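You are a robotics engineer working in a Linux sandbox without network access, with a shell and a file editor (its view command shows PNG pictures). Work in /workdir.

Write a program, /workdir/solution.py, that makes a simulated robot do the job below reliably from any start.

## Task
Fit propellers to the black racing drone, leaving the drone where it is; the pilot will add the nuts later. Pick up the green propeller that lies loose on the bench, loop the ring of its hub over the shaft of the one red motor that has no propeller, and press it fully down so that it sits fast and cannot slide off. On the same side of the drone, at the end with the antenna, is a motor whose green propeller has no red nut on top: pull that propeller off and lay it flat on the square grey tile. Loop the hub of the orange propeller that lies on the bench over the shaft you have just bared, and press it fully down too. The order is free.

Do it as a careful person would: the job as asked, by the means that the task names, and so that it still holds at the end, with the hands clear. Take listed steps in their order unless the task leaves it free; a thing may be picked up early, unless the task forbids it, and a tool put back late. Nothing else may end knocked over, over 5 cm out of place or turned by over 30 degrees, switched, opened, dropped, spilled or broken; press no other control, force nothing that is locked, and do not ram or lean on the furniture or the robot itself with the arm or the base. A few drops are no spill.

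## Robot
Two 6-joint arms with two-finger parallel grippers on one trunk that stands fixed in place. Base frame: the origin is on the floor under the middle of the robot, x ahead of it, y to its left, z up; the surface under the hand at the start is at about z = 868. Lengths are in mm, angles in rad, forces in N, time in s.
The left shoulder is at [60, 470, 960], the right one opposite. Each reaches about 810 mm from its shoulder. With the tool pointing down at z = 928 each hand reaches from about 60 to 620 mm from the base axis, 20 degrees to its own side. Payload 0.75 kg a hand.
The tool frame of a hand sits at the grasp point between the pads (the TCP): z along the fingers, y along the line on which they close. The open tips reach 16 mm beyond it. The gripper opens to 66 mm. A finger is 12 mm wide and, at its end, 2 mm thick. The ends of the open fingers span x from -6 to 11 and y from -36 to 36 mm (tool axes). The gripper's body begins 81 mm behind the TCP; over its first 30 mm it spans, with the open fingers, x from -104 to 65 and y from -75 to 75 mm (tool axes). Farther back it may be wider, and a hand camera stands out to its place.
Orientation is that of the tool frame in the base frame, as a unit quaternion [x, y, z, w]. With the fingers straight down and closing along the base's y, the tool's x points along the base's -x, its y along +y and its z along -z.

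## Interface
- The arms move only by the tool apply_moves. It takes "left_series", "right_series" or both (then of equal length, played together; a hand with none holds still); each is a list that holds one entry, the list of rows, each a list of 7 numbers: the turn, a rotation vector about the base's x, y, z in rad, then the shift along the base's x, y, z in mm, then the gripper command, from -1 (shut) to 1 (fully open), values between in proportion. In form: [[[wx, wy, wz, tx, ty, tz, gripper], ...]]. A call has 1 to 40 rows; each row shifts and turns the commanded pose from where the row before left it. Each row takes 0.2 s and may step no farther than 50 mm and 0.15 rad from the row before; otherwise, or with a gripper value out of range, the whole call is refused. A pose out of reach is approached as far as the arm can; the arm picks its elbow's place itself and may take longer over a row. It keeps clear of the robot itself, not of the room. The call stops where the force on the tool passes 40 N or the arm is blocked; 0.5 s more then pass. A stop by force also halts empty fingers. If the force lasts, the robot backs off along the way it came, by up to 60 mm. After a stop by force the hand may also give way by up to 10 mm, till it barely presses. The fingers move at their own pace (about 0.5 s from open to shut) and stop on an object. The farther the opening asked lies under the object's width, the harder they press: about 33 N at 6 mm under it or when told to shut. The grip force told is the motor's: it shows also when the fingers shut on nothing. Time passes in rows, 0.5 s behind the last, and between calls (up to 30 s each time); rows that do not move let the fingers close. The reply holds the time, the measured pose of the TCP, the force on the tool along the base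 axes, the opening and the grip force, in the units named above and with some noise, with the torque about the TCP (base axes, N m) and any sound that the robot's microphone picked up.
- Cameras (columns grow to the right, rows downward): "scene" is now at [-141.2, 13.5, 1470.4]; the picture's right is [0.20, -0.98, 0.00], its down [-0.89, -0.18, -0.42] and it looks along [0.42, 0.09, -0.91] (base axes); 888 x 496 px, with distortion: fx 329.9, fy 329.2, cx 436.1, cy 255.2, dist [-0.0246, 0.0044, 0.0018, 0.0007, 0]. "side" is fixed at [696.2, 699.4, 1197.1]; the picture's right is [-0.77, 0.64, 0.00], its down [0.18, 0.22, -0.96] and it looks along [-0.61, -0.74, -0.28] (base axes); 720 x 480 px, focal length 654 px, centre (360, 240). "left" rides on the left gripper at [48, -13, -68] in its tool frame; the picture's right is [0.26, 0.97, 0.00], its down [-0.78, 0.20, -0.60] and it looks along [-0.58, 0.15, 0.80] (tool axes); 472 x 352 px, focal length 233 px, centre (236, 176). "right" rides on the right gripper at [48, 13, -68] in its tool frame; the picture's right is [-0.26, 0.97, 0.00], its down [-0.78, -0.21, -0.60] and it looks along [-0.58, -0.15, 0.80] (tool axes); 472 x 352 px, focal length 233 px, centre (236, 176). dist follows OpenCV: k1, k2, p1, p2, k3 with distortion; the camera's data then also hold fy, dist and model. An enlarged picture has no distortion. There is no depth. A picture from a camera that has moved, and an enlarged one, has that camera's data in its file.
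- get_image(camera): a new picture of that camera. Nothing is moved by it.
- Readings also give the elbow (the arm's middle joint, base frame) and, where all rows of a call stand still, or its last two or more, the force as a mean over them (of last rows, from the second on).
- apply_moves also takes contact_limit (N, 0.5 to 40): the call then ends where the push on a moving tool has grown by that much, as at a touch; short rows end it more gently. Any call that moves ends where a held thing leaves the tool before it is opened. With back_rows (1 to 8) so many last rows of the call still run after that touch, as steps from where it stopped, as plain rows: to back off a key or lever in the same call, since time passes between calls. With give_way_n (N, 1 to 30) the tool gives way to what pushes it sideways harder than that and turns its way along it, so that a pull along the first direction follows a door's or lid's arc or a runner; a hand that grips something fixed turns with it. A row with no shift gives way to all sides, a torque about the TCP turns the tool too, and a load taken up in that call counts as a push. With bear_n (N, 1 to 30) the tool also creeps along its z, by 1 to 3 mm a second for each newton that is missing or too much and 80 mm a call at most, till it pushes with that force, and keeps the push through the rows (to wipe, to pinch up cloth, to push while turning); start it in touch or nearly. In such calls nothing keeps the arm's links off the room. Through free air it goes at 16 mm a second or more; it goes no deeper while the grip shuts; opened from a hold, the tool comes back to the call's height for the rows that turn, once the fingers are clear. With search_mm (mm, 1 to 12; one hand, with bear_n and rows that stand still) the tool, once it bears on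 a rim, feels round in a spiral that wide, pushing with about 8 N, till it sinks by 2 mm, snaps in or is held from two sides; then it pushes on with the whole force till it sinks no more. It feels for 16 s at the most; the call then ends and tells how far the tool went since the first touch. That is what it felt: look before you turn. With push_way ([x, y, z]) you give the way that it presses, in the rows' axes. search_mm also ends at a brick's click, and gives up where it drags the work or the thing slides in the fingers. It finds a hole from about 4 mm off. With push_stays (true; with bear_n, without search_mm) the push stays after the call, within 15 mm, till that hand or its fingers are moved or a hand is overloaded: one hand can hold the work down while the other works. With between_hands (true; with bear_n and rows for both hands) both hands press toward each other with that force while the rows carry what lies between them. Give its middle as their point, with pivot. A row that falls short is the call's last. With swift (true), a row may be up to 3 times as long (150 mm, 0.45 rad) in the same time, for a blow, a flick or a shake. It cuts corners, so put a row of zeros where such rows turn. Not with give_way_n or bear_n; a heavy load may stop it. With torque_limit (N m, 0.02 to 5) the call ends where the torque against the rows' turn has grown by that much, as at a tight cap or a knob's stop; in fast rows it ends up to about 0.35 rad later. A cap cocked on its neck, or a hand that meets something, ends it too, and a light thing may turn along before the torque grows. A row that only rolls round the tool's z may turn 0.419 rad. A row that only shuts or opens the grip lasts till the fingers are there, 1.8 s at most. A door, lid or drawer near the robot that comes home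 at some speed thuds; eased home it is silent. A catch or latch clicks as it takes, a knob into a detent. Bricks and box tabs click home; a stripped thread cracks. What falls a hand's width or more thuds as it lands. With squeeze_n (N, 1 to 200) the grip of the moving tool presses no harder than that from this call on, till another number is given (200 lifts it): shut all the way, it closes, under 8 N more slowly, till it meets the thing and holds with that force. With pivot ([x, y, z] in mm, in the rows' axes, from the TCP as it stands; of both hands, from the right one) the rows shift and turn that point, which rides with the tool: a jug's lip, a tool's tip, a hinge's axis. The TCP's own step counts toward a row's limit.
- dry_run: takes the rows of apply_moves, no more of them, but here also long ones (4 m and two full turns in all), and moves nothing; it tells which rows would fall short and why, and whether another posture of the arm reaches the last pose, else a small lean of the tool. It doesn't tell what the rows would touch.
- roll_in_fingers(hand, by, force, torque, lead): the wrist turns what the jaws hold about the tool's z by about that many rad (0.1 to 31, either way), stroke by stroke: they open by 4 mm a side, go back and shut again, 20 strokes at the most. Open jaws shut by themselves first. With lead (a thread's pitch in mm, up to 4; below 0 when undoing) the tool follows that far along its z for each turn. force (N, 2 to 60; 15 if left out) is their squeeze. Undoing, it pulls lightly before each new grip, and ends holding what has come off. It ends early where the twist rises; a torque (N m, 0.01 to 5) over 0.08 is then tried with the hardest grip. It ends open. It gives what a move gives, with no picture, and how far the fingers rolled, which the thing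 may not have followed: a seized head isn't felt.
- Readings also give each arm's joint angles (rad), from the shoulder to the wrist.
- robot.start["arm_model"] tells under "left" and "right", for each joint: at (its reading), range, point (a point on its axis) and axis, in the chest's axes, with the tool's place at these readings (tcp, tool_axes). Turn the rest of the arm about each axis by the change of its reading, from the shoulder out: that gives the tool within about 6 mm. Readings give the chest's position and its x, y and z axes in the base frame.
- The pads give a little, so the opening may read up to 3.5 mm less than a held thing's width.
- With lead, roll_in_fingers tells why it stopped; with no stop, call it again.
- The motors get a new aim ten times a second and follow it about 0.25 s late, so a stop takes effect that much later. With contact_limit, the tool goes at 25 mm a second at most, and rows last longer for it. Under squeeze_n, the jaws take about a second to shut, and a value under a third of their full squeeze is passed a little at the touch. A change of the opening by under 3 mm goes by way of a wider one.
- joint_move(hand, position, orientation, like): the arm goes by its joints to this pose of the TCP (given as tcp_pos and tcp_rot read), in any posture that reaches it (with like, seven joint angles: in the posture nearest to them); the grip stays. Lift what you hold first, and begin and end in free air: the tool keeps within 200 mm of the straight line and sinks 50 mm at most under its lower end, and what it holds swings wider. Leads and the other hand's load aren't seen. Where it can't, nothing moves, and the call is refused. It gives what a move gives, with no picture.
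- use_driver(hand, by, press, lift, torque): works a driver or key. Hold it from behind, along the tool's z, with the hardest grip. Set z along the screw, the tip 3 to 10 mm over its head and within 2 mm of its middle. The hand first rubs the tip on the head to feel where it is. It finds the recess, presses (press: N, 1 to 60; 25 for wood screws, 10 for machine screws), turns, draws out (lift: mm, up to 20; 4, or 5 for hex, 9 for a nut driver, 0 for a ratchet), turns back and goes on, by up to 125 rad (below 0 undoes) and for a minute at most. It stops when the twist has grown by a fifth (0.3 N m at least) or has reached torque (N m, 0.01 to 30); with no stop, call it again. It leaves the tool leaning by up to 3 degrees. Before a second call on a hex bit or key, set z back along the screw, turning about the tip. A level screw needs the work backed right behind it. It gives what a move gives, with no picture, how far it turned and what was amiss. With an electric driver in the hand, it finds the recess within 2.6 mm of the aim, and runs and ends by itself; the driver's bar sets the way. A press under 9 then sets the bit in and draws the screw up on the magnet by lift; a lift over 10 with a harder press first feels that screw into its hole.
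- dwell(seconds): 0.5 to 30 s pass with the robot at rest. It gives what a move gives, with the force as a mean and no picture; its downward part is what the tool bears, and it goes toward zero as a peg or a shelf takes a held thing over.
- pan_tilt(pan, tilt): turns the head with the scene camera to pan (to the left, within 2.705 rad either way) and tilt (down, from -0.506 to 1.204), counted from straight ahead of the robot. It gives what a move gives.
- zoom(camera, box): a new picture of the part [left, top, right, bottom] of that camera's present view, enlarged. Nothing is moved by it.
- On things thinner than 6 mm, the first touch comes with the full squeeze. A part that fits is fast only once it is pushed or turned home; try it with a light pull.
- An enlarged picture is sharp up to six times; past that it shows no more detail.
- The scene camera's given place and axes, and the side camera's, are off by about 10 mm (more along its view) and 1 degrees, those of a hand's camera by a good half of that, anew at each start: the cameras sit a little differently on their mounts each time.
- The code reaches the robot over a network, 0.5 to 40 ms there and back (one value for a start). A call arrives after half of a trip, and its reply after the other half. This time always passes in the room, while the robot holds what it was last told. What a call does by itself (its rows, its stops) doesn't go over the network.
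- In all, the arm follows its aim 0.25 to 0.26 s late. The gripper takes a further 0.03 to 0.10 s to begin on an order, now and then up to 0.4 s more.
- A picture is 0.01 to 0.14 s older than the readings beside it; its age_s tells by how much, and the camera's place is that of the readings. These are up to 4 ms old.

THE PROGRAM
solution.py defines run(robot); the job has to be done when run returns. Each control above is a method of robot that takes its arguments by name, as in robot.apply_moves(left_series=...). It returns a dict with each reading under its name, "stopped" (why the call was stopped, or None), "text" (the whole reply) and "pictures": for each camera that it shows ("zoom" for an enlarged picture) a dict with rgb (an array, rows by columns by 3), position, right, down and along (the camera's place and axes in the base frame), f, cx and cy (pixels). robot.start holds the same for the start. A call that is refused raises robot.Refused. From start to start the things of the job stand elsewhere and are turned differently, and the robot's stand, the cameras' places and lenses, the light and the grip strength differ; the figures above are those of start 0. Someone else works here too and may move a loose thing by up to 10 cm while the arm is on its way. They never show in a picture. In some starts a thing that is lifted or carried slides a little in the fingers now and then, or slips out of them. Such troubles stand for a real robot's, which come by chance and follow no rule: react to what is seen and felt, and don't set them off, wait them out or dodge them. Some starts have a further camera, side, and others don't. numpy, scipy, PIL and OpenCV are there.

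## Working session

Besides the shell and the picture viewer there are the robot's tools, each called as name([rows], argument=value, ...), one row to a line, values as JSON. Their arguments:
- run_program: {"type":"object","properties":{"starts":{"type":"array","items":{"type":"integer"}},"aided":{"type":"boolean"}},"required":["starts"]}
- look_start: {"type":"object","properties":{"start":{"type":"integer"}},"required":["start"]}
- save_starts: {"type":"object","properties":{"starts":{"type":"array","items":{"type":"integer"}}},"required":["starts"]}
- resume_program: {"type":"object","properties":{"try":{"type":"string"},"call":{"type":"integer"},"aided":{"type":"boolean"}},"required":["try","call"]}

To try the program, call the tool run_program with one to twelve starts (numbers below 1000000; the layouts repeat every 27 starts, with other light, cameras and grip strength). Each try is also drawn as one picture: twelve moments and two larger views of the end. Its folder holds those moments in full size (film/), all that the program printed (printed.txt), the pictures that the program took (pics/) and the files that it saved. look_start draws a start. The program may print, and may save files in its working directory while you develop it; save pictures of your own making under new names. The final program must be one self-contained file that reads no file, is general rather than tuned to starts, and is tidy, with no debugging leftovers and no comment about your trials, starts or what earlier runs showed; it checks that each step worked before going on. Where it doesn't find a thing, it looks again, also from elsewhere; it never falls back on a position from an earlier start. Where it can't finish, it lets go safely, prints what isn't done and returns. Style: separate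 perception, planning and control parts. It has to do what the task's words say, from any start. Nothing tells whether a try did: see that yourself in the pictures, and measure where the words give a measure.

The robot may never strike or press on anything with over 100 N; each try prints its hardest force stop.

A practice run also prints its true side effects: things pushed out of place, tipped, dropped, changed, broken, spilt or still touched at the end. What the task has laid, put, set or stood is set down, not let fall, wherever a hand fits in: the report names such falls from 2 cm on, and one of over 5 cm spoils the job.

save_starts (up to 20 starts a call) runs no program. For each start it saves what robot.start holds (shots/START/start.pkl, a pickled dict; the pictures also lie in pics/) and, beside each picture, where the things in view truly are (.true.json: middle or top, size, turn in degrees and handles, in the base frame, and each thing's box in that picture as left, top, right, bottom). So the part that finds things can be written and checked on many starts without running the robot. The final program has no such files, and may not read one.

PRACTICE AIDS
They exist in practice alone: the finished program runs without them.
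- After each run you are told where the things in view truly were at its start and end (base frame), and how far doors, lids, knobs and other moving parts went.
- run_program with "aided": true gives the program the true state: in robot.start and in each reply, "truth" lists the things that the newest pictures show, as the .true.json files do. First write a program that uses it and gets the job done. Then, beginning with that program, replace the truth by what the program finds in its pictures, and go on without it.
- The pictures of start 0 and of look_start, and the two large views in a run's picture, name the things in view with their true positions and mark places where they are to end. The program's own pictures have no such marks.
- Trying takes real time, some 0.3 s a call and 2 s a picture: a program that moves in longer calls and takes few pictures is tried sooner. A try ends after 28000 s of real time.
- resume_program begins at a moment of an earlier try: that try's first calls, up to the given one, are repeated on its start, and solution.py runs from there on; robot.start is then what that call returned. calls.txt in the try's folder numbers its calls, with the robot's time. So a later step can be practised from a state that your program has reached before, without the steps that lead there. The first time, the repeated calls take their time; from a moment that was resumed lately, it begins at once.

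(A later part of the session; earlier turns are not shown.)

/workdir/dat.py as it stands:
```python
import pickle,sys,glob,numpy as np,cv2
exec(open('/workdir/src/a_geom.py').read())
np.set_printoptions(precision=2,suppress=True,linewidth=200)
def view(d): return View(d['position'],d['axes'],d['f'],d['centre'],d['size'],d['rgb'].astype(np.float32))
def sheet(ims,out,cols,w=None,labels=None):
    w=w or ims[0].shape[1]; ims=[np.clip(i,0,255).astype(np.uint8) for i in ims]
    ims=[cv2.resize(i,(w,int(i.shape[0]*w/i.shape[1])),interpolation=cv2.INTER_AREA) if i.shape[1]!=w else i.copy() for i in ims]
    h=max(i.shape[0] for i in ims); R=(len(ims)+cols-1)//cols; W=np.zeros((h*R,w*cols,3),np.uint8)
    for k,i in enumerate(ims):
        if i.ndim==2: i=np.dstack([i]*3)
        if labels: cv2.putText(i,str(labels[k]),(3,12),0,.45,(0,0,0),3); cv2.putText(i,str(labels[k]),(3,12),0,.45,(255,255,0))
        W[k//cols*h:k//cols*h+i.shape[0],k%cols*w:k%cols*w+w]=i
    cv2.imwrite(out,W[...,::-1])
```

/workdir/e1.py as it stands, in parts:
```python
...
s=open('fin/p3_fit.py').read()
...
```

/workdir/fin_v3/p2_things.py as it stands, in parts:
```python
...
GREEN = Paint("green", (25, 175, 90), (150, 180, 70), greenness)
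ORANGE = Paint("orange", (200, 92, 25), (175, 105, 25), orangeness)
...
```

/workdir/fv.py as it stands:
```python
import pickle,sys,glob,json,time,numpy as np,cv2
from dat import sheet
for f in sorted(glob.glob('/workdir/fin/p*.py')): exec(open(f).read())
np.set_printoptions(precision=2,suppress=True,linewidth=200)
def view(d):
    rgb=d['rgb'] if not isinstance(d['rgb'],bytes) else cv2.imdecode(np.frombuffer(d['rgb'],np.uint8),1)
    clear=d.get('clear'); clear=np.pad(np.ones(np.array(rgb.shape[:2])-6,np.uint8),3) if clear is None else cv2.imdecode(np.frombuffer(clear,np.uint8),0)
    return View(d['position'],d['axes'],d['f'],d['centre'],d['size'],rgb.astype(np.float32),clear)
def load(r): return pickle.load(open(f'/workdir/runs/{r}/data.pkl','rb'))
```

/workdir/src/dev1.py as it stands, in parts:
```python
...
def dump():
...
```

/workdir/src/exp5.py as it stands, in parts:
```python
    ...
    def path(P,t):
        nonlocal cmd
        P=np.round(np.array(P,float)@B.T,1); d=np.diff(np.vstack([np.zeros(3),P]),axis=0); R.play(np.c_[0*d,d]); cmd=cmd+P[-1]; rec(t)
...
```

run_program(starts=[0,1,2,4,5,6,7,8], aided=true)

```text
start 0: the program ran to its end; ended at 218 s after 159 calls; force stops 0; side effects: prop rl was dropped, not set down; prop rl doesn't lie flat; rear left propeller was let fall 9 cm into its place; picture: runs/034_start0/film.png
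truly, at the start (base frame, mm): front left motor middle [183.0, 89.0, 889.0], turned to -0.0 degrees (shut 0.0, open 360.0); rear left propeller middle [310.0, -25.0, 901.0], turned -90.0 degrees; fireproof tile middle [299.0, 375.0, 871.0], turned -90.0 degrees; rear left motor middle [298.0, -30.0, 889.0], turned to -0.0 degrees (shut 0.0, open 360.0); drone antenna middle [404.0, 41.0, 940.0], turned -135.0 degrees; racing drone middle [321.0, 99.0, 887.0], turned -135.0 degrees; drone battery socket middle [396.0, 11.0, 889.0], turned to -0.0 degrees (shut 0.0, open 25.0); front right propeller nut middle [357.0, 244.0, 905.0], turned -85.0 degrees; front right propeller middle [350.0, 255.0, 899.0], turned -85.0 degrees; rear right propeller nut middle [448.0, 112.0, 908.0], turned -90.0 degrees; front right motor middle [345.0, 239.0, 890.0], turned to -0.0 degrees (shut 0.0, open 360.0); rear right propeller middle [447.0, 98.0, 901.0], turned -90.0 degrees; front left propeller middle [305.0, -172.0, 873.0], turned -30.0 degrees; rear right motor middle [448.0, 112.0, 889.0], turned to -0.0 degrees (shut 0.0, open 360.0); anticlockwise spare propeller middle [339.0, -285.0, 873.0], turned -90.0 degrees; plywood strip middle [452.0, -133.0, 877.0], turned -117.0 degrees
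truly, at the end (base frame, mm): front left motor middle [183.0, 90.0, 889.0], turned to 0.0 degrees (shut 0.0, open 360.0); rear left propeller middle [313.0, 47.0, 882.0], turned -87.0 degrees; fireproof tile middle [299.0, 375.0, 871.0], turned -90.0 degrees; rear left motor middle [298.0, -30.0, 889.0], turned to -7.2 degrees (shut 0.0, open 360.0); front right propeller nut middle [357.0, 244.0, 905.0], turned -86.0 degrees; front right propeller middle [350.0, 255.0, 899.0], turned -86.0 degrees; front right motor middle [346.0, 239.0, 890.0], turned to 0.0 degrees (shut 0.0, open 360.0); anticlockwise spare propeller middle [339.0, -285.0, 873.0], turned -90.0 degrees; pencil middle [420.0, 460.0, 872.0], turned -30.0 degrees; rear right propeller nut middle [448.0, 112.0, 908.0], turned -90.0 degrees; racing drone middle [321.0, 99.0, 887.0], turned -135.0 degrees; rear right propeller middle [446.0, 97.0, 901.0], turned -90.0 degrees; drone antenna middle [403.0, 40.0, 940.0], turned -135.0 degrees; tape measure middle [504.0, -196.0, 881.0], turned -114.0 degrees; tape measure hook middle [517.0, -216.0, 881.0], slid to -0.0 (shut 0.0, open 50.0); plywood strip middle [452.0, -133.0, 877.0], turned -117.0 degrees
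truly, parts that move: front left motor turns from 0 (shut) to 360 (open) degrees: -0 at the start, -0 to -0 on the way, 0 at the end; rear left motor turns from 0 (shut) to 360 (open) degrees: -0 at the start, -7.2 to -0 on the way, -7.2 at the end; drone battery socket turns from 0 (shut) to 25 (open) degrees: -0 at the start, -0.1 to -0 on the way, -0.1 at the end; front right motor turns from 0 (shut) to 360 (open) degrees: -0 at the start, -0 to -0 on the way, 0 at the end; rear right motor turns from 0 (shut) to 360 (open) degrees: -0 at the start, -0 to -0 on the way, -0 at the end; tape measure hook slides from 0 (shut) to 50 (open) mm: -0 at the start, -0 to -0 on the way, -0 at the end; kitchen scale tare button slides from 0 (shut) to 2 (open) mm: -0 at the start, -0 to -0 on the way, -0 at the end
rear left prop let go at [293.  39. 975.] -> ([313.0, 47.0, 882.0], 20)
front left prop let go at [305. -35. 934.] -> None
END t=218 calls 159 cpu 16
#62 heard: pop

start 1: the program ran to its end; ended at 93 s after 71 calls; force stops 0; side effects: prop rl was dropped, not set down; prop rl doesn't lie flat; rear left propeller was let fall 9 cm into its place; picture: runs/034_start1/film.png
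truly, at the start (base frame, mm): front left motor middle [233.0, 139.0, 889.0], turned to -0.0 degrees (shut 0.0, open 360.0); rear left propeller middle [360.0, 25.0, 901.0], turned -90.0 degrees; fireproof tile middle [349.0, 425.0, 871.0], turned -90.0 degrees; rear left motor middle [348.0, 20.0, 889.0], turned to -0.0 degrees (shut 0.0, open 360.0); racing drone middle [371.0, 149.0, 887.0], turned -135.0 degrees; drone antenna middle [454.0, 91.0, 940.0], turned -135.0 degrees; front right propeller nut middle [407.0, 294.0, 905.0], turned -85.0 degrees; front left propeller middle [355.0, -122.0, 873.0], turned -30.0 degrees; front right propeller middle [400.0, 305.0, 899.0], turned -85.0 degrees; front right motor middle [395.0, 289.0, 890.0], turned to -0.0 degrees (shut 0.0, open 360.0); rear right propeller nut middle [498.0, 162.0, 908.0], turned -90.0 degrees; rear right propeller middle [497.0, 148.0, 901.0], turned -90.0 degrees; drone battery socket middle [446.0, 61.0, 889.0], turned to -0.0 degrees (shut 0.0, open 25.0); rear right motor middle [498.0, 162.0, 889.0], turned to -0.0 degrees (shut 0.0, open 360.0); anticlockwise spare propeller middle [389.0, -235.0, 873.0], turned -90.0 degrees; plywood strip middle [502.0, -83.0, 877.0], turned -117.0 degrees
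truly, at the end (base frame, mm): front left motor middle [233.0, 138.0, 889.0], turned to 0.0 degrees (shut 0.0, open 360.0); rear left propeller middle [353.0, 56.0, 880.0], turned -130.0 degrees; fireproof tile middle [349.0, 425.0, 871.0], turned -90.0 degrees; rear left motor middle [348.0, 19.0, 889.0], turned to -8.7 degrees (shut 0.0, open 360.0); racing drone middle [371.0, 148.0, 887.0], turned -135.0 degrees; drone antenna middle [453.0, 89.0, 940.0], turned -135.0 degrees; drone battery socket middle [445.0, 60.0, 889.0], turned to -0.1 degrees (shut 0.0, open 25.0); rear right propeller nut middle [498.0, 161.0, 908.0], turned -90.0 degrees; rear right propeller middle [496.0, 146.0, 901.0], turned -90.0 degrees; rear right motor middle [498.0, 161.0, 889.0], turned to 0.0 degrees (shut 0.0, open 360.0); front right motor middle [395.0, 288.0, 890.0], turned to 0.0 degrees (shut 0.0, open 360.0); front right propeller middle [400.0, 304.0, 899.0], turned -86.0 degrees; front right propeller nut middle [407.0, 293.0, 905.0], turned -86.0 degrees; tape wad middle [535.0, 202.0, 871.0], turned -90.0 degrees; front left propeller middle [355.0, -122.0, 873.0], turned -30.0 degrees; plywood strip middle [502.0, -83.0, 877.0], turned -117.0 degrees
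truly, parts that move: front left motor turns from 0 (shut) to 360 (open) degrees: -0 at the start, -0 to -0 on the way, 0 at the end; rear left motor turns from 0 (shut) to 360 (open) degrees: -0 at the start, -8.7 to -0 on the way, -8.7 at the end; front right motor turns from 0 (shut) to 360 (open) degrees: -0 at the start, -0 to -0 on the way, 0 at the end; drone battery socket turns from 0 (shut) to 25 (open) degrees: -0 at the start, -0.1 to -0 on the way, -0.1 at the end; rear right motor turns from 0 (shut) to 360 (open) degrees: -0 at the start, -0 to -0 on the way, 0 at the end; kitchen scale tare button slides from 0 (shut) to 2 (open) mm: -0 at the start, -0 to -0 on the way, -0 at the end
ose(arm.chain, a + rng.uniform(0.05, 0.75) * (b - a), arm.side), CARRY_PACE)
    ~~~~~~~~~~^^^^^^^^^^^^^^^^^^^^^^^^^^^^^^^^^^^^^^^^^^^^^^^^^^^^^^^^^^^^^^^^^^^^^^^^^^^^^^^^^^^
  File "solution.py", line 1636, in new
    r = old(*a, **k)
  File "solution.py", line 1018, in travel
    self.play(self.against_friction(path_rows(self.chain, self.hand, goal, pace)))
    ~~~~~~~~~^^^^^^^^^^^^^^^^^^^^^^^^^^^^^^^^^^^^^^^^^^^^^^^^^^^^^^^^^^^^^^^^^^^^^
  File "solution.py", line 1007, in play
    raise Trouble(f"the {self.name} arm was stopped: {stopped}")
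<run_path>.Trouble: the left arm was stopped: stopped in row 7 (left hand): the held thing left the tool; the commanded pose is now the measured one

END t=93 calls 71 cpu 10
#57 heard: pop; #71 STOP stopped in row 7 (left hand): the held thing left the tool; the comman; #71 heard: thud; #71 TROUBLE the left arm was stopped: stopped in row 7 (left hand): the

start 2: the program ran to its end; ended at 184 s after 151 calls; force stops 0; side effects: prop rl was dropped, not set down; prop rl doesn't lie flat; rear left propeller was let fall 9 cm into its place; picture: runs/034_start2/film.png
truly, at the start (base frame, mm): front left motor middle [283.0, 89.0, 889.0], turned to -0.0 degrees (shut 0.0, open 360.0); rear left propeller middle [410.0, -25.0, 901.0], turned -90.0 degrees; fireproof tile middle [399.0, 375.0, 871.0], turned -90.0 degrees; rear left motor middle [398.0, -30.0, 889.0], turned to -0.0 degrees (shut 0.0, open 360.0); racing drone middle [421.0, 99.0, 887.0], turned -135.0 degrees; front right propeller nut middle [457.0, 244.0, 905.0], turned -85.0 degrees; front right propeller middle [450.0, 255.0, 899.0], turned -85.0 degrees; front right motor middle [445.0, 239.0, 890.0], turned to -0.0 degrees (shut 0.0, open 360.0); drone antenna middle [504.0, 40.0, 940.0], turned -135.0 degrees; front left propeller middle [405.0, -172.0, 873.0], turned -30.0 degrees; rear right propeller nut middle [548.0, 112.0, 908.0], turned -90.0 degrees; drone battery socket middle [496.0, 11.0, 889.0], turned to -0.0 degrees (shut 0.0, open 25.0); rear right propeller middle [547.0, 97.0, 901.0], turned -90.0 degrees; rear right motor middle [548.0, 112.0, 889.0], turned to -0.0 degrees (shut 0.0, open 360.0); tape wad middle [585.0, 151.0, 871.0],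 turned -90.0 degrees; anticlockwise spare propeller middle [439.0, -285.0, 873.0], turned -90.0 degrees
truly, at the end (base frame, mm): front left motor middle [283.0, 88.0, 889.0], turned to 0.0 degrees (shut 0.0, open 360.0); rear left propeller middle [422.0, 179.0, 881.0], turned -52.0 degrees; fireproof tile middle [399.0, 375.0, 871.0], turned -90.0 degrees; rear left motor middle [399.0, -30.0, 889.0], turned to -2.5 degrees (shut 0.0, open 360.0); front left propeller middle [387.0, 40.0, 877.0], turned 14.0 degrees; racing drone middle [421.0, 98.0, 887.0], turned -135.0 degrees; drone antenna middle [504.0, 40.0, 940.0], turned -135.0 degrees; drone battery socket middle [496.0, 11.0, 889.0], turned to -0.1 degrees (shut 0.0, open 25.0); front right propeller nut middle [457.0, 243.0, 905.0], turned -85.0 degrees; front right propeller middle [449.0, 255.0, 899.0], turned -85.0 degrees; front right motor middle [445.0, 239.0, 890.0], turned to 0.0 degrees (shut 0.0, open 360.0); plywood strip middle [552.0, -134.0, 877.0], turned -117.0 degrees; anticlockwise spare propeller middle [439.0, -285.0, 873.0], turned -90.0 degrees; rear right propeller nut middle [548.0, 112.0, 908.0], turned -90.0 degrees; rear right propeller middle [547.0, 97.0, 901.0], turned -90.0 degrees; rear right motor middle [548.0, 112.0, 889.0], turned to 0.0 degrees (shut 0.0, open 360.0)
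truly, parts that move: front left motor turns from 0 (shut) to 360 (open) degrees: -0 at the start, -0 to -0 on the way, 0 at the end; rear left motor turns from 0 (shut) to 360 (open) degrees: -0 at the start, -2.7 to -0 on the way, -2.5 at the end; front right motor turns from 0 (shut) to 360 (open) degrees: -0 at the start, -0 to -0 on the way, 0 at the end; drone battery socket turns from 0 (shut) to 25 (open) degrees: -0 at the start, -0.1 to -0 on the way, -0.1 at the end; rear right motor turns from 0 (shut) to 360 (open) degrees: -0 at the start, -0 to -0 on the way, 0 at the end; kitchen scale tare button slides from 0 (shut) to 2 (open) mm: -0 at the start, -0 to -0 on the way, -0 at the end; tape measure hook slides from 0 (shut) to 50 (open) mm: -0 at the start, -0 to -0 on the way, -0 at the end
rear left prop let go at [388. 162. 983.] -> ([422.0, 179.0, 881.0], 23)
front left prop let go at [382.  24. 937.] -> ([387.0, 40.0, 877.0], 14)
END t=184 calls 151 cpu 14
#52 heard: pop

start 4: the program ran to its end; ended at 203 s after 150 calls; force stops 0; side effects: prop rl was dropped, not set down; prop rl doesn't lie flat; rear left propeller was let fall 10 cm into its place; picture: runs/034_start4/film.png
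truly, at the start (base frame, mm): front left motor middle [183.0, 89.0, 889.0], turned to -0.0 degrees (shut 0.0, open 360.0); rear left propeller middle [310.0, -25.0, 901.0], turned -90.0 degrees; fireproof tile middle [299.0, 375.0, 871.0], turned -90.0 degrees; rear left motor middle [298.0, -30.0, 889.0], turned to -0.0 degrees (shut 0.0, open 360.0); drone antenna middle [404.0, 40.0, 940.0], turned -135.0 degrees; racing drone middle [321.0, 99.0, 887.0], turned -135.0 degrees; rear right propeller nut middle [448.0, 112.0, 908.0], turned -90.0 degrees; front right propeller nut middle [357.0, 244.0, 905.0], turned -85.0 degrees; front right propeller middle [350.0, 255.0, 899.0], turned -85.0 degrees; rear right propeller middle [447.0, 97.0, 901.0], turned -90.0 degrees; front right motor middle [345.0, 239.0, 890.0], turned to -0.0 degrees (shut 0.0, open 360.0); rear right motor middle [448.0, 112.0, 889.0], turned to -0.0 degrees (shut 0.0, open 360.0); drone battery socket middle [396.0, 11.0, 889.0], turned to -0.0 degrees (shut 0.0, open 25.0); tape wad middle [485.0, 151.0, 871.0], turned -90.0 degrees; front left propeller middle [305.0, -172.0, 873.0], turned -30.0 degrees; sanding sponge middle [529.0, 215.0, 881.0]
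truly, at the end (base frame, mm): front left motor middle [182.0, 90.0, 889.0], turned to 0.0 degrees (shut 0.0, open 360.0); rear left propeller middle [237.0, 301.0, 865.0], turned -42.0 degrees; fireproof tile middle [299.0, 375.0, 871.0], turned -90.0 degrees; rear left motor middle [296.0, -30.0, 889.0], turned to -6.1 degrees (shut 0.0, open 360.0); front right propeller nut middle [358.0, 243.0, 905.0], turned -86.0 degrees; front right propeller middle [351.0, 254.0, 899.0], turned -86.0 degrees; front right motor middle [346.0, 239.0, 890.0], turned to -0.0 degrees (shut 0.0, open 360.0); anticlockwise spare propeller middle [339.0, -285.0, 873.0], turned -90.0 degrees; rear right propeller nut middle [447.0, 110.0, 908.0], turned -91.0 degrees; racing drone middle [320.0, 99.0, 887.0], turned -135.0 degrees; pencil middle [420.0, 460.0, 872.0], turned -30.0 degrees; rear right propeller middle [445.0, 96.0, 901.0], turned -91.0 degrees; drone antenna middle [402.0, 39.0, 940.0], turned -135.0 degrees; rear right motor middle [447.0, 110.0, 889.0], turned to 0.0 degrees (shut 0.0, open 360.0); sanding sponge middle [529.0, 215.0, 881.0]; tape measure middle [504.0, -196.0, 881.0], turned -114.0 degrees
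truly, parts that move: front left motor turns from 0 (shut) to 360 (open) degrees: -0 at the start, -0 to -0 on the way, 0 at the end; rear left motor turns from 0 (shut) to 360 (open) degrees: -0 at the start, -6.6 to 0.5 on the way, -6.1 at the end; front right motor turns from 0 (shut) to 360 (open) degrees: -0 at the start, -0 to -0 on the way, -0 at the end; rear right motor turns from 0 (shut) to 360 (open) degrees: -0 at the start, -0 to -0 on the way, 0 at the end; drone battery socket turns from 0 (shut) to 25 (open) degrees: -0 at the start, -0.1 to -0 on the way, -0.1 at the end; tape measure hook slides from 0 (shut) to 50 (open) mm: -0 at the start, -0 to -0 on the way, -0 at the end; kitchen scale tare button slides from 0 (shut) to 2 (open) mm: -0 at the start, -0 to -0 on the way, -0 at the end
rear left prop let go at [281. 276. 985.] -> ([237.0, 301.0, 865.0], 27)
front left prop let go at [296. -39. 933.] -> None
END t=203 calls 150 cpu 14
#59 heard: pop; #72 heard: thud

start 5: the program ran to its end; ended at 216 s after 157 calls; force stops 0; side effects: prop rl was dropped, not set down; prop rl doesn't lie flat; rear left propeller was let fall 9 cm into its place; picture: runs/034_start5/film.png
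truly, at the start (base frame, mm): front left motor middle [233.0, 139.0, 889.0], turned to -0.0 degrees (shut 0.0, open 360.0); rear left propeller middle [360.0, 25.0, 901.0], turned -90.0 degrees; fireproof tile middle [349.0, 425.0, 871.0], turned -90.0 degrees; rear left motor middle [348.0, 20.0, 889.0], turned to -0.0 degrees (shut 0.0, open 360.0); front right propeller nut middle [407.0, 294.0, 905.0], turned -85.0 degrees; front right propeller middle [400.0, 305.0, 899.0], turned -85.0 degrees; front right motor middle [395.0, 289.0, 890.0], turned to -0.0 degrees (shut 0.0, open 360.0); racing drone middle [371.0, 149.0, 887.0], turned -135.0 degrees; front left propeller middle [355.0, -122.0, 873.0], turned -30.0 degrees; drone antenna middle [454.0, 90.0, 940.0], turned -135.0 degrees; rear right propeller nut middle [498.0, 162.0, 908.0], turned -90.0 degrees; rear right propeller middle [497.0, 147.0, 901.0], turned -90.0 degrees; rear right motor middle [498.0, 162.0, 889.0], turned to -0.0 degrees (shut 0.0, open 360.0); drone battery socket middle [446.0, 61.0, 889.0], turned to -0.0 degrees (shut 0.0, open 25.0); anticlockwise spare propeller middle [389.0, -235.0, 873.0], turned -90.0 degrees; tape wad middle [535.0, 201.0, 871.0], turned -90.0 degrees
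truly, at the end (base frame, mm): front left motor middle [233.0, 138.0, 889.0], turned to -0.0 degrees (shut 0.0, open 360.0); rear left propeller middle [357.0, 61.0, 880.0], turned -94.0 degrees; fireproof tile middle [349.0, 425.0, 871.0], turned -90.0 degrees; rear left motor middle [349.0, 19.0, 889.0], turned to -1.3 degrees (shut 0.0, open 360.0); front right propeller nut middle [407.0, 293.0, 905.0], turned -85.0 degrees; front right propeller middle [400.0, 304.0, 899.0], turned -85.0 degrees; front right motor middle [395.0, 289.0, 890.0], turned to -0.0 degrees (shut 0.0, open 360.0); anticlockwise spare propeller middle [389.0, -235.0, 873.0], turned -90.0 degrees; racing drone middle [371.0, 148.0, 887.0], turned -135.0 degrees; drone antenna middle [454.0, 90.0, 940.0], turned -135.0 degrees; rear right propeller nut middle [498.0, 162.0, 908.0], turned -90.0 degrees; rear right propeller middle [497.0, 147.0, 901.0], turned -90.0 degrees; rear right motor middle [498.0, 162.0, 889.0], turned to 0.0 degrees (shut 0.0, open 360.0); tape wad middle [535.0, 201.0, 871.0], turned -90.0 degrees; sanding sponge middle [579.0, 265.0, 881.0]; pencil middle [470.0, 510.0, 872.0], turned -30.0 degrees
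truly, parts that move: front left motor turns from 0 (shut) to 360 (open) degrees: -0 at the start, -0 to -0 on the way, -0 at the end; rear left motor turns from 0 (shut) to 360 (open) degrees: -0 at the start, -1.6 to 0.1 on the way, -1.3 at the end; front right motor turns from 0 (shut) to 360 (open) degrees: -0 at the start, -0 to -0 on the way, -0 at the end; rear right motor turns from 0 (shut) to 360 (open) degrees: -0 at the start, -0 to -0 on the way, 0 at the end; drone battery socket turns from 0 (shut) to 25 (open) degrees: -0 at the start, -0.1 to -0 on the way, -0.1 at the end; kitchen scale tare button slides from 0 (shut) to 2 (open) mm: -0 at the start, -0 to -0 on the way, -0 at the end; tape measure hook slides from 0 (shut) to 50 (open) mm: -0 at the start, -0 to -0 on the way, -0 at the end
rear left prop let go at [348.  61. 976.] -> ([357.0, 61.0, 880.0], 17)
front left prop let go at [356.  13. 933.] -> None
END t=216 calls 157 cpu 14
#61 heard: pop

start 6: the program ran to its end; ended at 245 s after 180 calls; force stops 0; side effects: prop rl was dropped, not set down; rear left propeller was let fall 11 cm into its place; picture: runs/034_start6/film.png
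truly, at the start (base frame, mm): front left motor middle [283.0, 89.0, 889.0], turned to -0.0 degrees (shut 0.0, open 360.0); rear left propeller middle [410.0, -25.0, 901.0], turned -90.0 degrees; fireproof tile middle [399.0, 375.0, 871.0], turned -90.0 degrees; rear left motor middle [398.0, -30.0, 889.0], turned to -0.0 degrees (shut 0.0, open 360.0); racing drone middle [421.0, 99.0, 887.0], turned -135.0 degrees; front right propeller nut middle [457.0, 244.0, 905.0], turned -85.0 degrees; front right propeller middle [450.0, 255.0, 899.0], turned -85.0 degrees; front right motor middle [445.0, 239.0, 890.0], turned to -0.0 degrees (shut 0.0, open 360.0); front left propeller middle [405.0, -172.0, 873.0], turned -30.0 degrees; drone antenna middle [504.0, 41.0, 940.0], turned -135.0 degrees; anticlockwise spare propeller middle [439.0, -285.0, 873.0], turned -90.0 degrees; rear right propeller nut middle [548.0, 112.0, 908.0], turned -90.0 degrees; rear right propeller middle [547.0, 98.0, 901.0], turned -90.0 degrees; rear right motor middle [548.0, 112.0, 889.0], turned to -0.0 degrees (shut 0.0, open 360.0); drone battery socket middle [496.0, 11.0, 889.0], turned to -0.0 degrees (shut 0.0, open 25.0); plywood strip middle [552.0, -133.0, 877.0], turned -117.0 degrees
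truly, at the end (base frame, mm): front left motor middle [283.0, 88.0, 889.0], turned to -0.0 degrees (shut 0.0, open 360.0); rear left propeller middle [390.0, 221.0, 873.0], turned -30.0 degrees; fireproof tile middle [399.0, 375.0, 871.0], turned -90.0 degrees; rear left motor middle [399.0, -31.0, 889.0], turned to 3.0 degrees (shut 0.0, open 360.0); front left propeller middle [400.0, 21.0, 878.0], turned 16.0 degrees; drone antenna middle [504.0, 40.0, 940.0], turned -135.0 degrees; drone battery socket middle [496.0, 10.0, 889.0], turned to -0.2 degrees (shut 0.0, open 25.0); racing drone middle [421.0, 98.0, 887.0], turned -135.0 degrees; front right propeller nut middle [457.0, 243.0, 905.0], turned -85.0 degrees; front right propeller middle [449.0, 255.0, 899.0], turned -85.0 degrees; front right motor middle [445.0, 239.0, 890.0], turned to -0.0 degrees (shut 0.0, open 360.0); plywood strip middle [552.0, -133.0, 877.0], turned -117.0 degrees; anticlockwise spare propeller middle [439.0, -285.0, 873.0], turned -90.0 degrees; rear right propeller nut middle [548.0, 112.0, 908.0], turned -90.0 degrees; rear right propeller middle [547.0, 97.0, 901.0], turned -90.0 degrees; rear right motor middle [548.0, 112.0, 889.0], turned to 0.0 degrees (shut 0.0, open 360.0)
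truly, parts that move: front left motor turns from 0 (shut) to 360 (open) degrees: -0 at the start, -0 to -0 on the way, -0 at the end; rear left motor turns from 0 (shut) to 360 (open) degrees: -0 at the start, -0 to 3.7 on the way, 3 at the end; front right motor turns from 0 (shut) to 360 (open) degrees: -0 at the start, -0 to -0 on the way, -0 at the end; rear right motor turns from 0 (shut) to 360 (open) degrees: -0 at the start, -0 to -0 on the way, 0 at the end; drone battery socket turns from 0 (shut) to 25 (open) degrees: -0 at the start, -0.2 to -0 on the way, -0.2 at the end; kitchen scale tare button slides from 0 (shut) to 2 (open) mm: -0 at the start, -0 to -0 on the way, -0 at the end; tape measure hook slides from 0 (shut) to 50 (open) mm: -0 at the start, -0 to -0 on the way, -0 at the end
rear left prop let go at [386. 224. 982.] -> ([390.0, 221.0, 873.0], 6)
front left prop let go at [394.  11. 931.] -> ([400.0, 21.0, 878.0], 17)
END t=244 calls 180 cpu 16
#82 heard: pop

start 7: the program ran to its end; ended at 188 s after 150 calls; force stops 0; side effects: prop rl was dropped, not set down; rear left propeller was let fall 11 cm into its place; picture: runs/034_start7/film.png
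truly, at the start (base frame, mm): front left motor middle [233.0, 89.0, 889.0], turned to -0.0 degrees (shut 0.0, open 360.0); rear left propeller middle [360.0, -25.0, 901.0], turned -90.0 degrees; fireproof tile middle [349.0, 375.0, 871.0], turned -90.0 degrees; rear left motor middle [348.0, -30.0, 889.0], turned to -0.0 degrees (shut 0.0, open 360.0); front left propeller middle [355.0, -172.0, 873.0], turned -30.0 degrees; racing drone middle [371.0, 99.0, 887.0], turned -135.0 degrees; drone antenna middle [454.0, 41.0, 940.0], turned -135.0 degrees; drone battery socket middle [446.0, 11.0, 889.0], turned to -0.0 degrees (shut 0.0, open 25.0); front right propeller nut middle [407.0, 244.0, 905.0], turned -85.0 degrees; front right propeller middle [400.0, 255.0, 899.0], turned -85.0 degrees; front right motor middle [395.0, 239.0, 890.0], turned to -0.0 degrees (shut 0.0, open 360.0); rear right propeller nut middle [498.0, 112.0, 908.0], turned -90.0 degrees; anticlockwise spare propeller middle [389.0, -285.0, 873.0], turned -90.0 degrees; rear right propeller middle [497.0, 98.0, 901.0], turned -90.0 degrees; plywood strip middle [502.0, -133.0, 877.0], turned -117.0 degrees; rear right motor middle [498.0, 112.0, 889.0], turned to -0.0 degrees (shut 0.0, open 360.0)
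truly, at the end (base frame, mm): front left motor middle [233.0, 89.0, 889.0], turned to -0.0 degrees (shut 0.0, open 360.0); rear left propeller middle [362.0, 267.0, 873.0], turned -50.0 degrees; fireproof tile middle [349.0, 375.0, 871.0], turned -90.0 degrees; rear left motor middle [348.0, -30.0, 889.0], turned to -5.0 degrees (shut 0.0, open 360.0); front right propeller nut middle [407.0, 244.0, 905.0], turned -85.0 degrees; front right propeller middle [400.0, 255.0, 899.0], turned -85.0 degrees; front right motor middle [395.0, 239.0, 890.0], turned to -0.0 degrees (shut 0.0, open 360.0); front left propeller middle [355.0, -172.0, 873.0], turned -30.0 degrees; racing drone middle [371.0, 99.0, 887.0], turned -135.0 degrees; rear right propeller nut middle [498.0, 112.0, 908.0], turned -90.0 degrees; drone antenna middle [454.0, 41.0, 940.0], turned -135.0 degrees; rear right propeller middle [497.0, 98.0, 901.0], turned -90.0 degrees; pencil middle [470.0, 460.0, 872.0], turned -30.0 degrees; rear right motor middle [498.0, 112.0, 889.0], turned to -0.0 degrees (shut 0.0, open 360.0); tape wad middle [535.0, 152.0, 871.0], turned -90.0 degrees; plywood strip middle [502.0, -133.0, 877.0], turned -117.0 degrees
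truly, parts that move: front left motor turns from 0 (shut) to 360 (open) degrees: -0 at the start, -0 to -0 on the way, -0 at the end; rear left motor turns from 0 (shut) to 360 (open) degrees: -0 at the start, -5.2 to -0 on the way, -5 at the end; drone battery socket turns from 0 (shut) to 25 (open) degrees: -0 at the start, -0.1 to -0 on the way, -0.1 at the end; front right motor turns from 0 (shut) to 360 (open) degrees: -0 at the start, -0 to -0 on the way, -0 at the end; rear right motor turns from 0 (shut) to 360 (open) degrees: -0 at the start, -0 to -0 on the way, -0 at the end; kitchen scale tare button slides from 0 (shut) to 2 (open) mm: -0 at the start, -0 to -0 on the way, -0 at the end; tape measure hook slides from 0 (shut) to 50 (open) mm: -0 at the start, -0 to -0 on the way, -0 at the end
rear left prop let go at [343. 254. 984.] -> ([362.0, 267.0, 873.0], 0)
spare let go at [365. -65. 932.] -> None
END t=188 calls 150 cpu 13
#69 heard: pop

start 8: the program ran to its end; ended at 261 s after 182 calls; force stops 0; side effects: prop rl was dropped, not set down; prop rl doesn't lie flat; rear left propeller was let fall 9 cm into its place; picture: runs/034_start8/film.png
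truly, at the start (base frame, mm): front left motor middle [183.0, 89.0, 889.0], turned to -0.0 degrees (shut 0.0, open 360.0); rear left propeller middle [310.0, -25.0, 901.0], turned -90.0 degrees; fireproof tile middle [299.0, 375.0, 871.0], turned -90.0 degrees; rear left motor middle [298.0, -30.0, 889.0], turned to -0.0 degrees (shut 0.0, open 360.0); front left propeller middle [305.0, -172.0, 873.0], turned -30.0 degrees; drone antenna middle [404.0, 40.0, 940.0], turned -135.0 degrees; front right propeller nut middle [357.0, 244.0, 905.0], turned -85.0 degrees; front right propeller middle [350.0, 255.0, 899.0], turned -85.0 degrees; front right motor middle [345.0, 239.0, 890.0], turned to -0.0 degrees (shut 0.0, open 360.0); drone battery socket middle [396.0, 11.0, 889.0], turned to -0.0 degrees (shut 0.0, open 25.0); racing drone middle [321.0, 99.0, 887.0], turned -135.0 degrees; rear right propeller nut middle [448.0, 112.0, 908.0], turned -90.0 degrees; rear right propeller middle [447.0, 97.0, 901.0], turned -90.0 degrees; plywood strip middle [452.0, -134.0, 877.0], turned -117.0 degrees; rear right motor middle [448.0, 112.0, 889.0], turned to -0.0 degrees (shut 0.0, open 360.0); anticlockwise spare propeller middle [339.0, -285.0, 873.0], turned -90.0 degrees
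truly, at the end (base frame, mm): front left motor middle [183.0, 88.0, 889.0], turned to 0.0 degrees (shut 0.0, open 360.0); rear left propeller middle [308.0, 187.0, 882.0], turned -106.0 degrees; fireproof tile middle [299.0, 375.0, 871.0], turned -90.0 degrees; rear left motor middle [297.0, -31.0, 889.0], turned to -14.3 degrees (shut 0.0, open 360.0); front right propeller nut middle [357.0, 242.0, 905.0], turned -86.0 degrees; front right propeller middle [350.0, 253.0, 899.0], turned -86.0 degrees; front right motor middle [346.0, 238.0, 890.0], turned to -0.0 degrees (shut 0.0, open 360.0); anticlockwise spare propeller middle [339.0, -285.0, 873.0], turned -90.0 degrees; rear right propeller nut middle [447.0, 110.0, 908.0], turned -91.0 degrees; pencil middle [420.0, 460.0, 872.0], turned -30.0 degrees; racing drone middle [320.0, 97.0, 887.0], turned -135.0 degrees; rear right propeller middle [446.0, 95.0, 901.0], turned -91.0 degrees; drone antenna middle [403.0, 38.0, 940.0], turned -135.0 degrees; rear right motor middle [447.0, 110.0, 889.0], turned to -0.0 degrees (shut 0.0, open 360.0); sanding sponge middle [529.0, 215.0, 881.0]; tape wad middle [485.0, 151.0, 871.0], turned -90.0 degrees
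truly, parts that move: front left motor turns from 0 (shut) to 360 (open) degrees: -0 at the start, -0 to -0 on the way, 0 at the end; rear left motor turns from 0 (shut) to 360 (open) degrees: -0 at the start, -14.3 to -0 on the way, -14.3 at the end; front right motor turns from 0 (shut) to 360 (open) degrees: -0 at the start, -0 to -0 on the way, -0 at the end; drone battery socket turns from 0 (shut) to 25 (open) degrees: -0 at the start, -0.1 to -0 on the way, -0.1 at the end; rear right motor turns from 0 (shut) to 360 (open) degrees: -0 at the start, -0 to -0 on the way, -0 at the end; tape measure hook slides from 0 (shut) to 50 (open) mm: -0 at the start, -0 to -0 on the way, -0 at the end; kitchen scale tare button slides from 0 (shut) to 2 (open) mm: -0 at the start, -0 to -0 on the way, -0 at the end
rear left prop let go at [289. 204. 981.] -> ([308.0, 187.0, 882.0], 26)
front left prop let go at [271.  48. 939.] -> None
END t=261 calls 182 cpu 16
#65 heard: pop
```

```bash
cd /workdir; cat > tb.py <<'E'
from fv import *
import glob,os
def scenes(pat='034'):
    out=[]
    for r in sorted(glob.glob(f'/workdir/runs/{pat}_*')):
        D=load(os.path.basename(r)); cur=None
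        for k,d in D.items():
            if 'DROP' not in k: continue
            if 'scene' in k: cur=dict(run=os.path.basename(r),truth=d['truth'],at=d['at'],paint=dict(green=GREEN,orange=ORANGE)[d['colour']],scene=view(d),hand=[]); out.append(cur)
            else: cur['hand'].append(view(d))
    return out
if __name__=='__main__':
    S=scenes(); pickle.dump([{k:v for k,v in s.items() if k!='paint'} for s in S],open('/tmp/S.pkl','wb')) if 0 else None
    ims=[np.clip(s['hand'][1].rgb*1.2,0,255).astype(np.uint8) for s in S]
    sheet(ims,'v/a.jpg',3,472,labels=[s['run'][4:]+' %d'%s['truth']['tilt'] for s in S])
E
python tb.py
```

```text
(no output)
```

View /workdir/v/a.jpg

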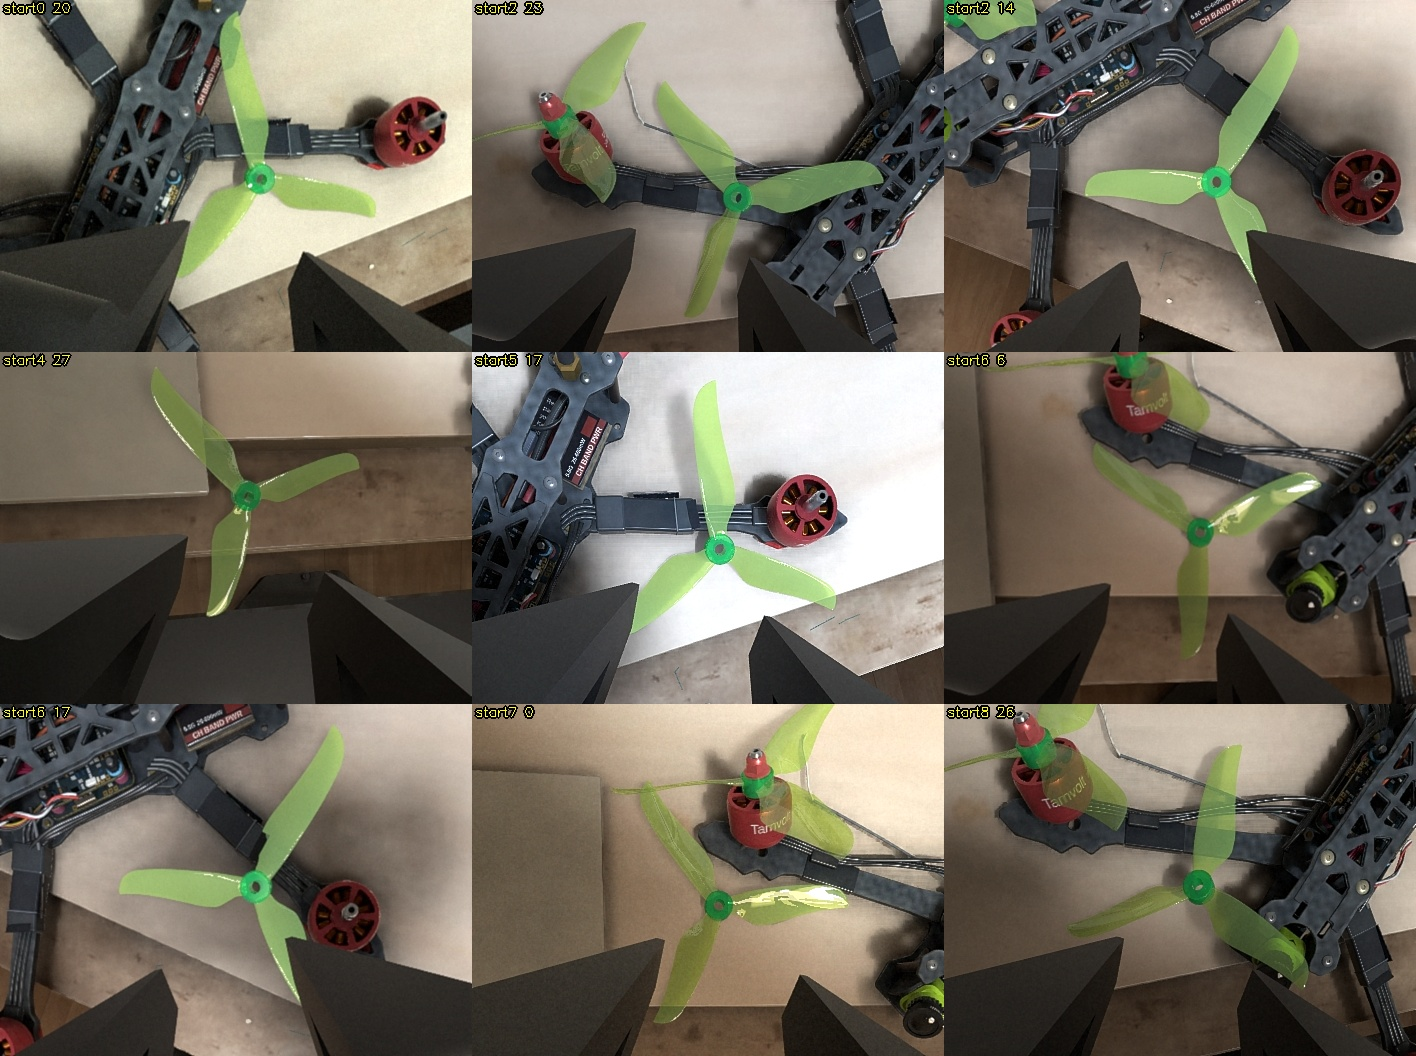

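```bash
cd /workdir; python - <<'E'
from fv import *
ims=[];L=[]
for s in (0,4,5,7,8):
    f=sorted(glob.glob(f'runs/034_start{s}/pics/*_scene.png'))[-1]
    a=cv2.imread(f)[...,::-1]; ims.append(cv2.resize(a[130:380,300:640],None,fx=1.4,fy=1.4)); L.append(f[9:])
sheet(ims,'v/a.jpg',3,472,labels=L)
E
tail -3 runs/034_start0/calls.txt; tail -4 runs/034_start0/log.txt
```

```text
157 215.2 s apply_moves
158 218.0 s apply_moves
159 218.0 s get_image
#155   grip 26.0 26.0 0.1
#156   travel right [ 305.  -35. 1003.] miss [ 0.6  3.2 -5.8] rot 0.8
#157   travel right [ 306.  -32. 1043.] miss [0.2 1.6 0.7] rot 0.7
#158   travel right [ 330. -300. 1120.] miss [ 0.3  0.9 12.4] rot 1.4
```

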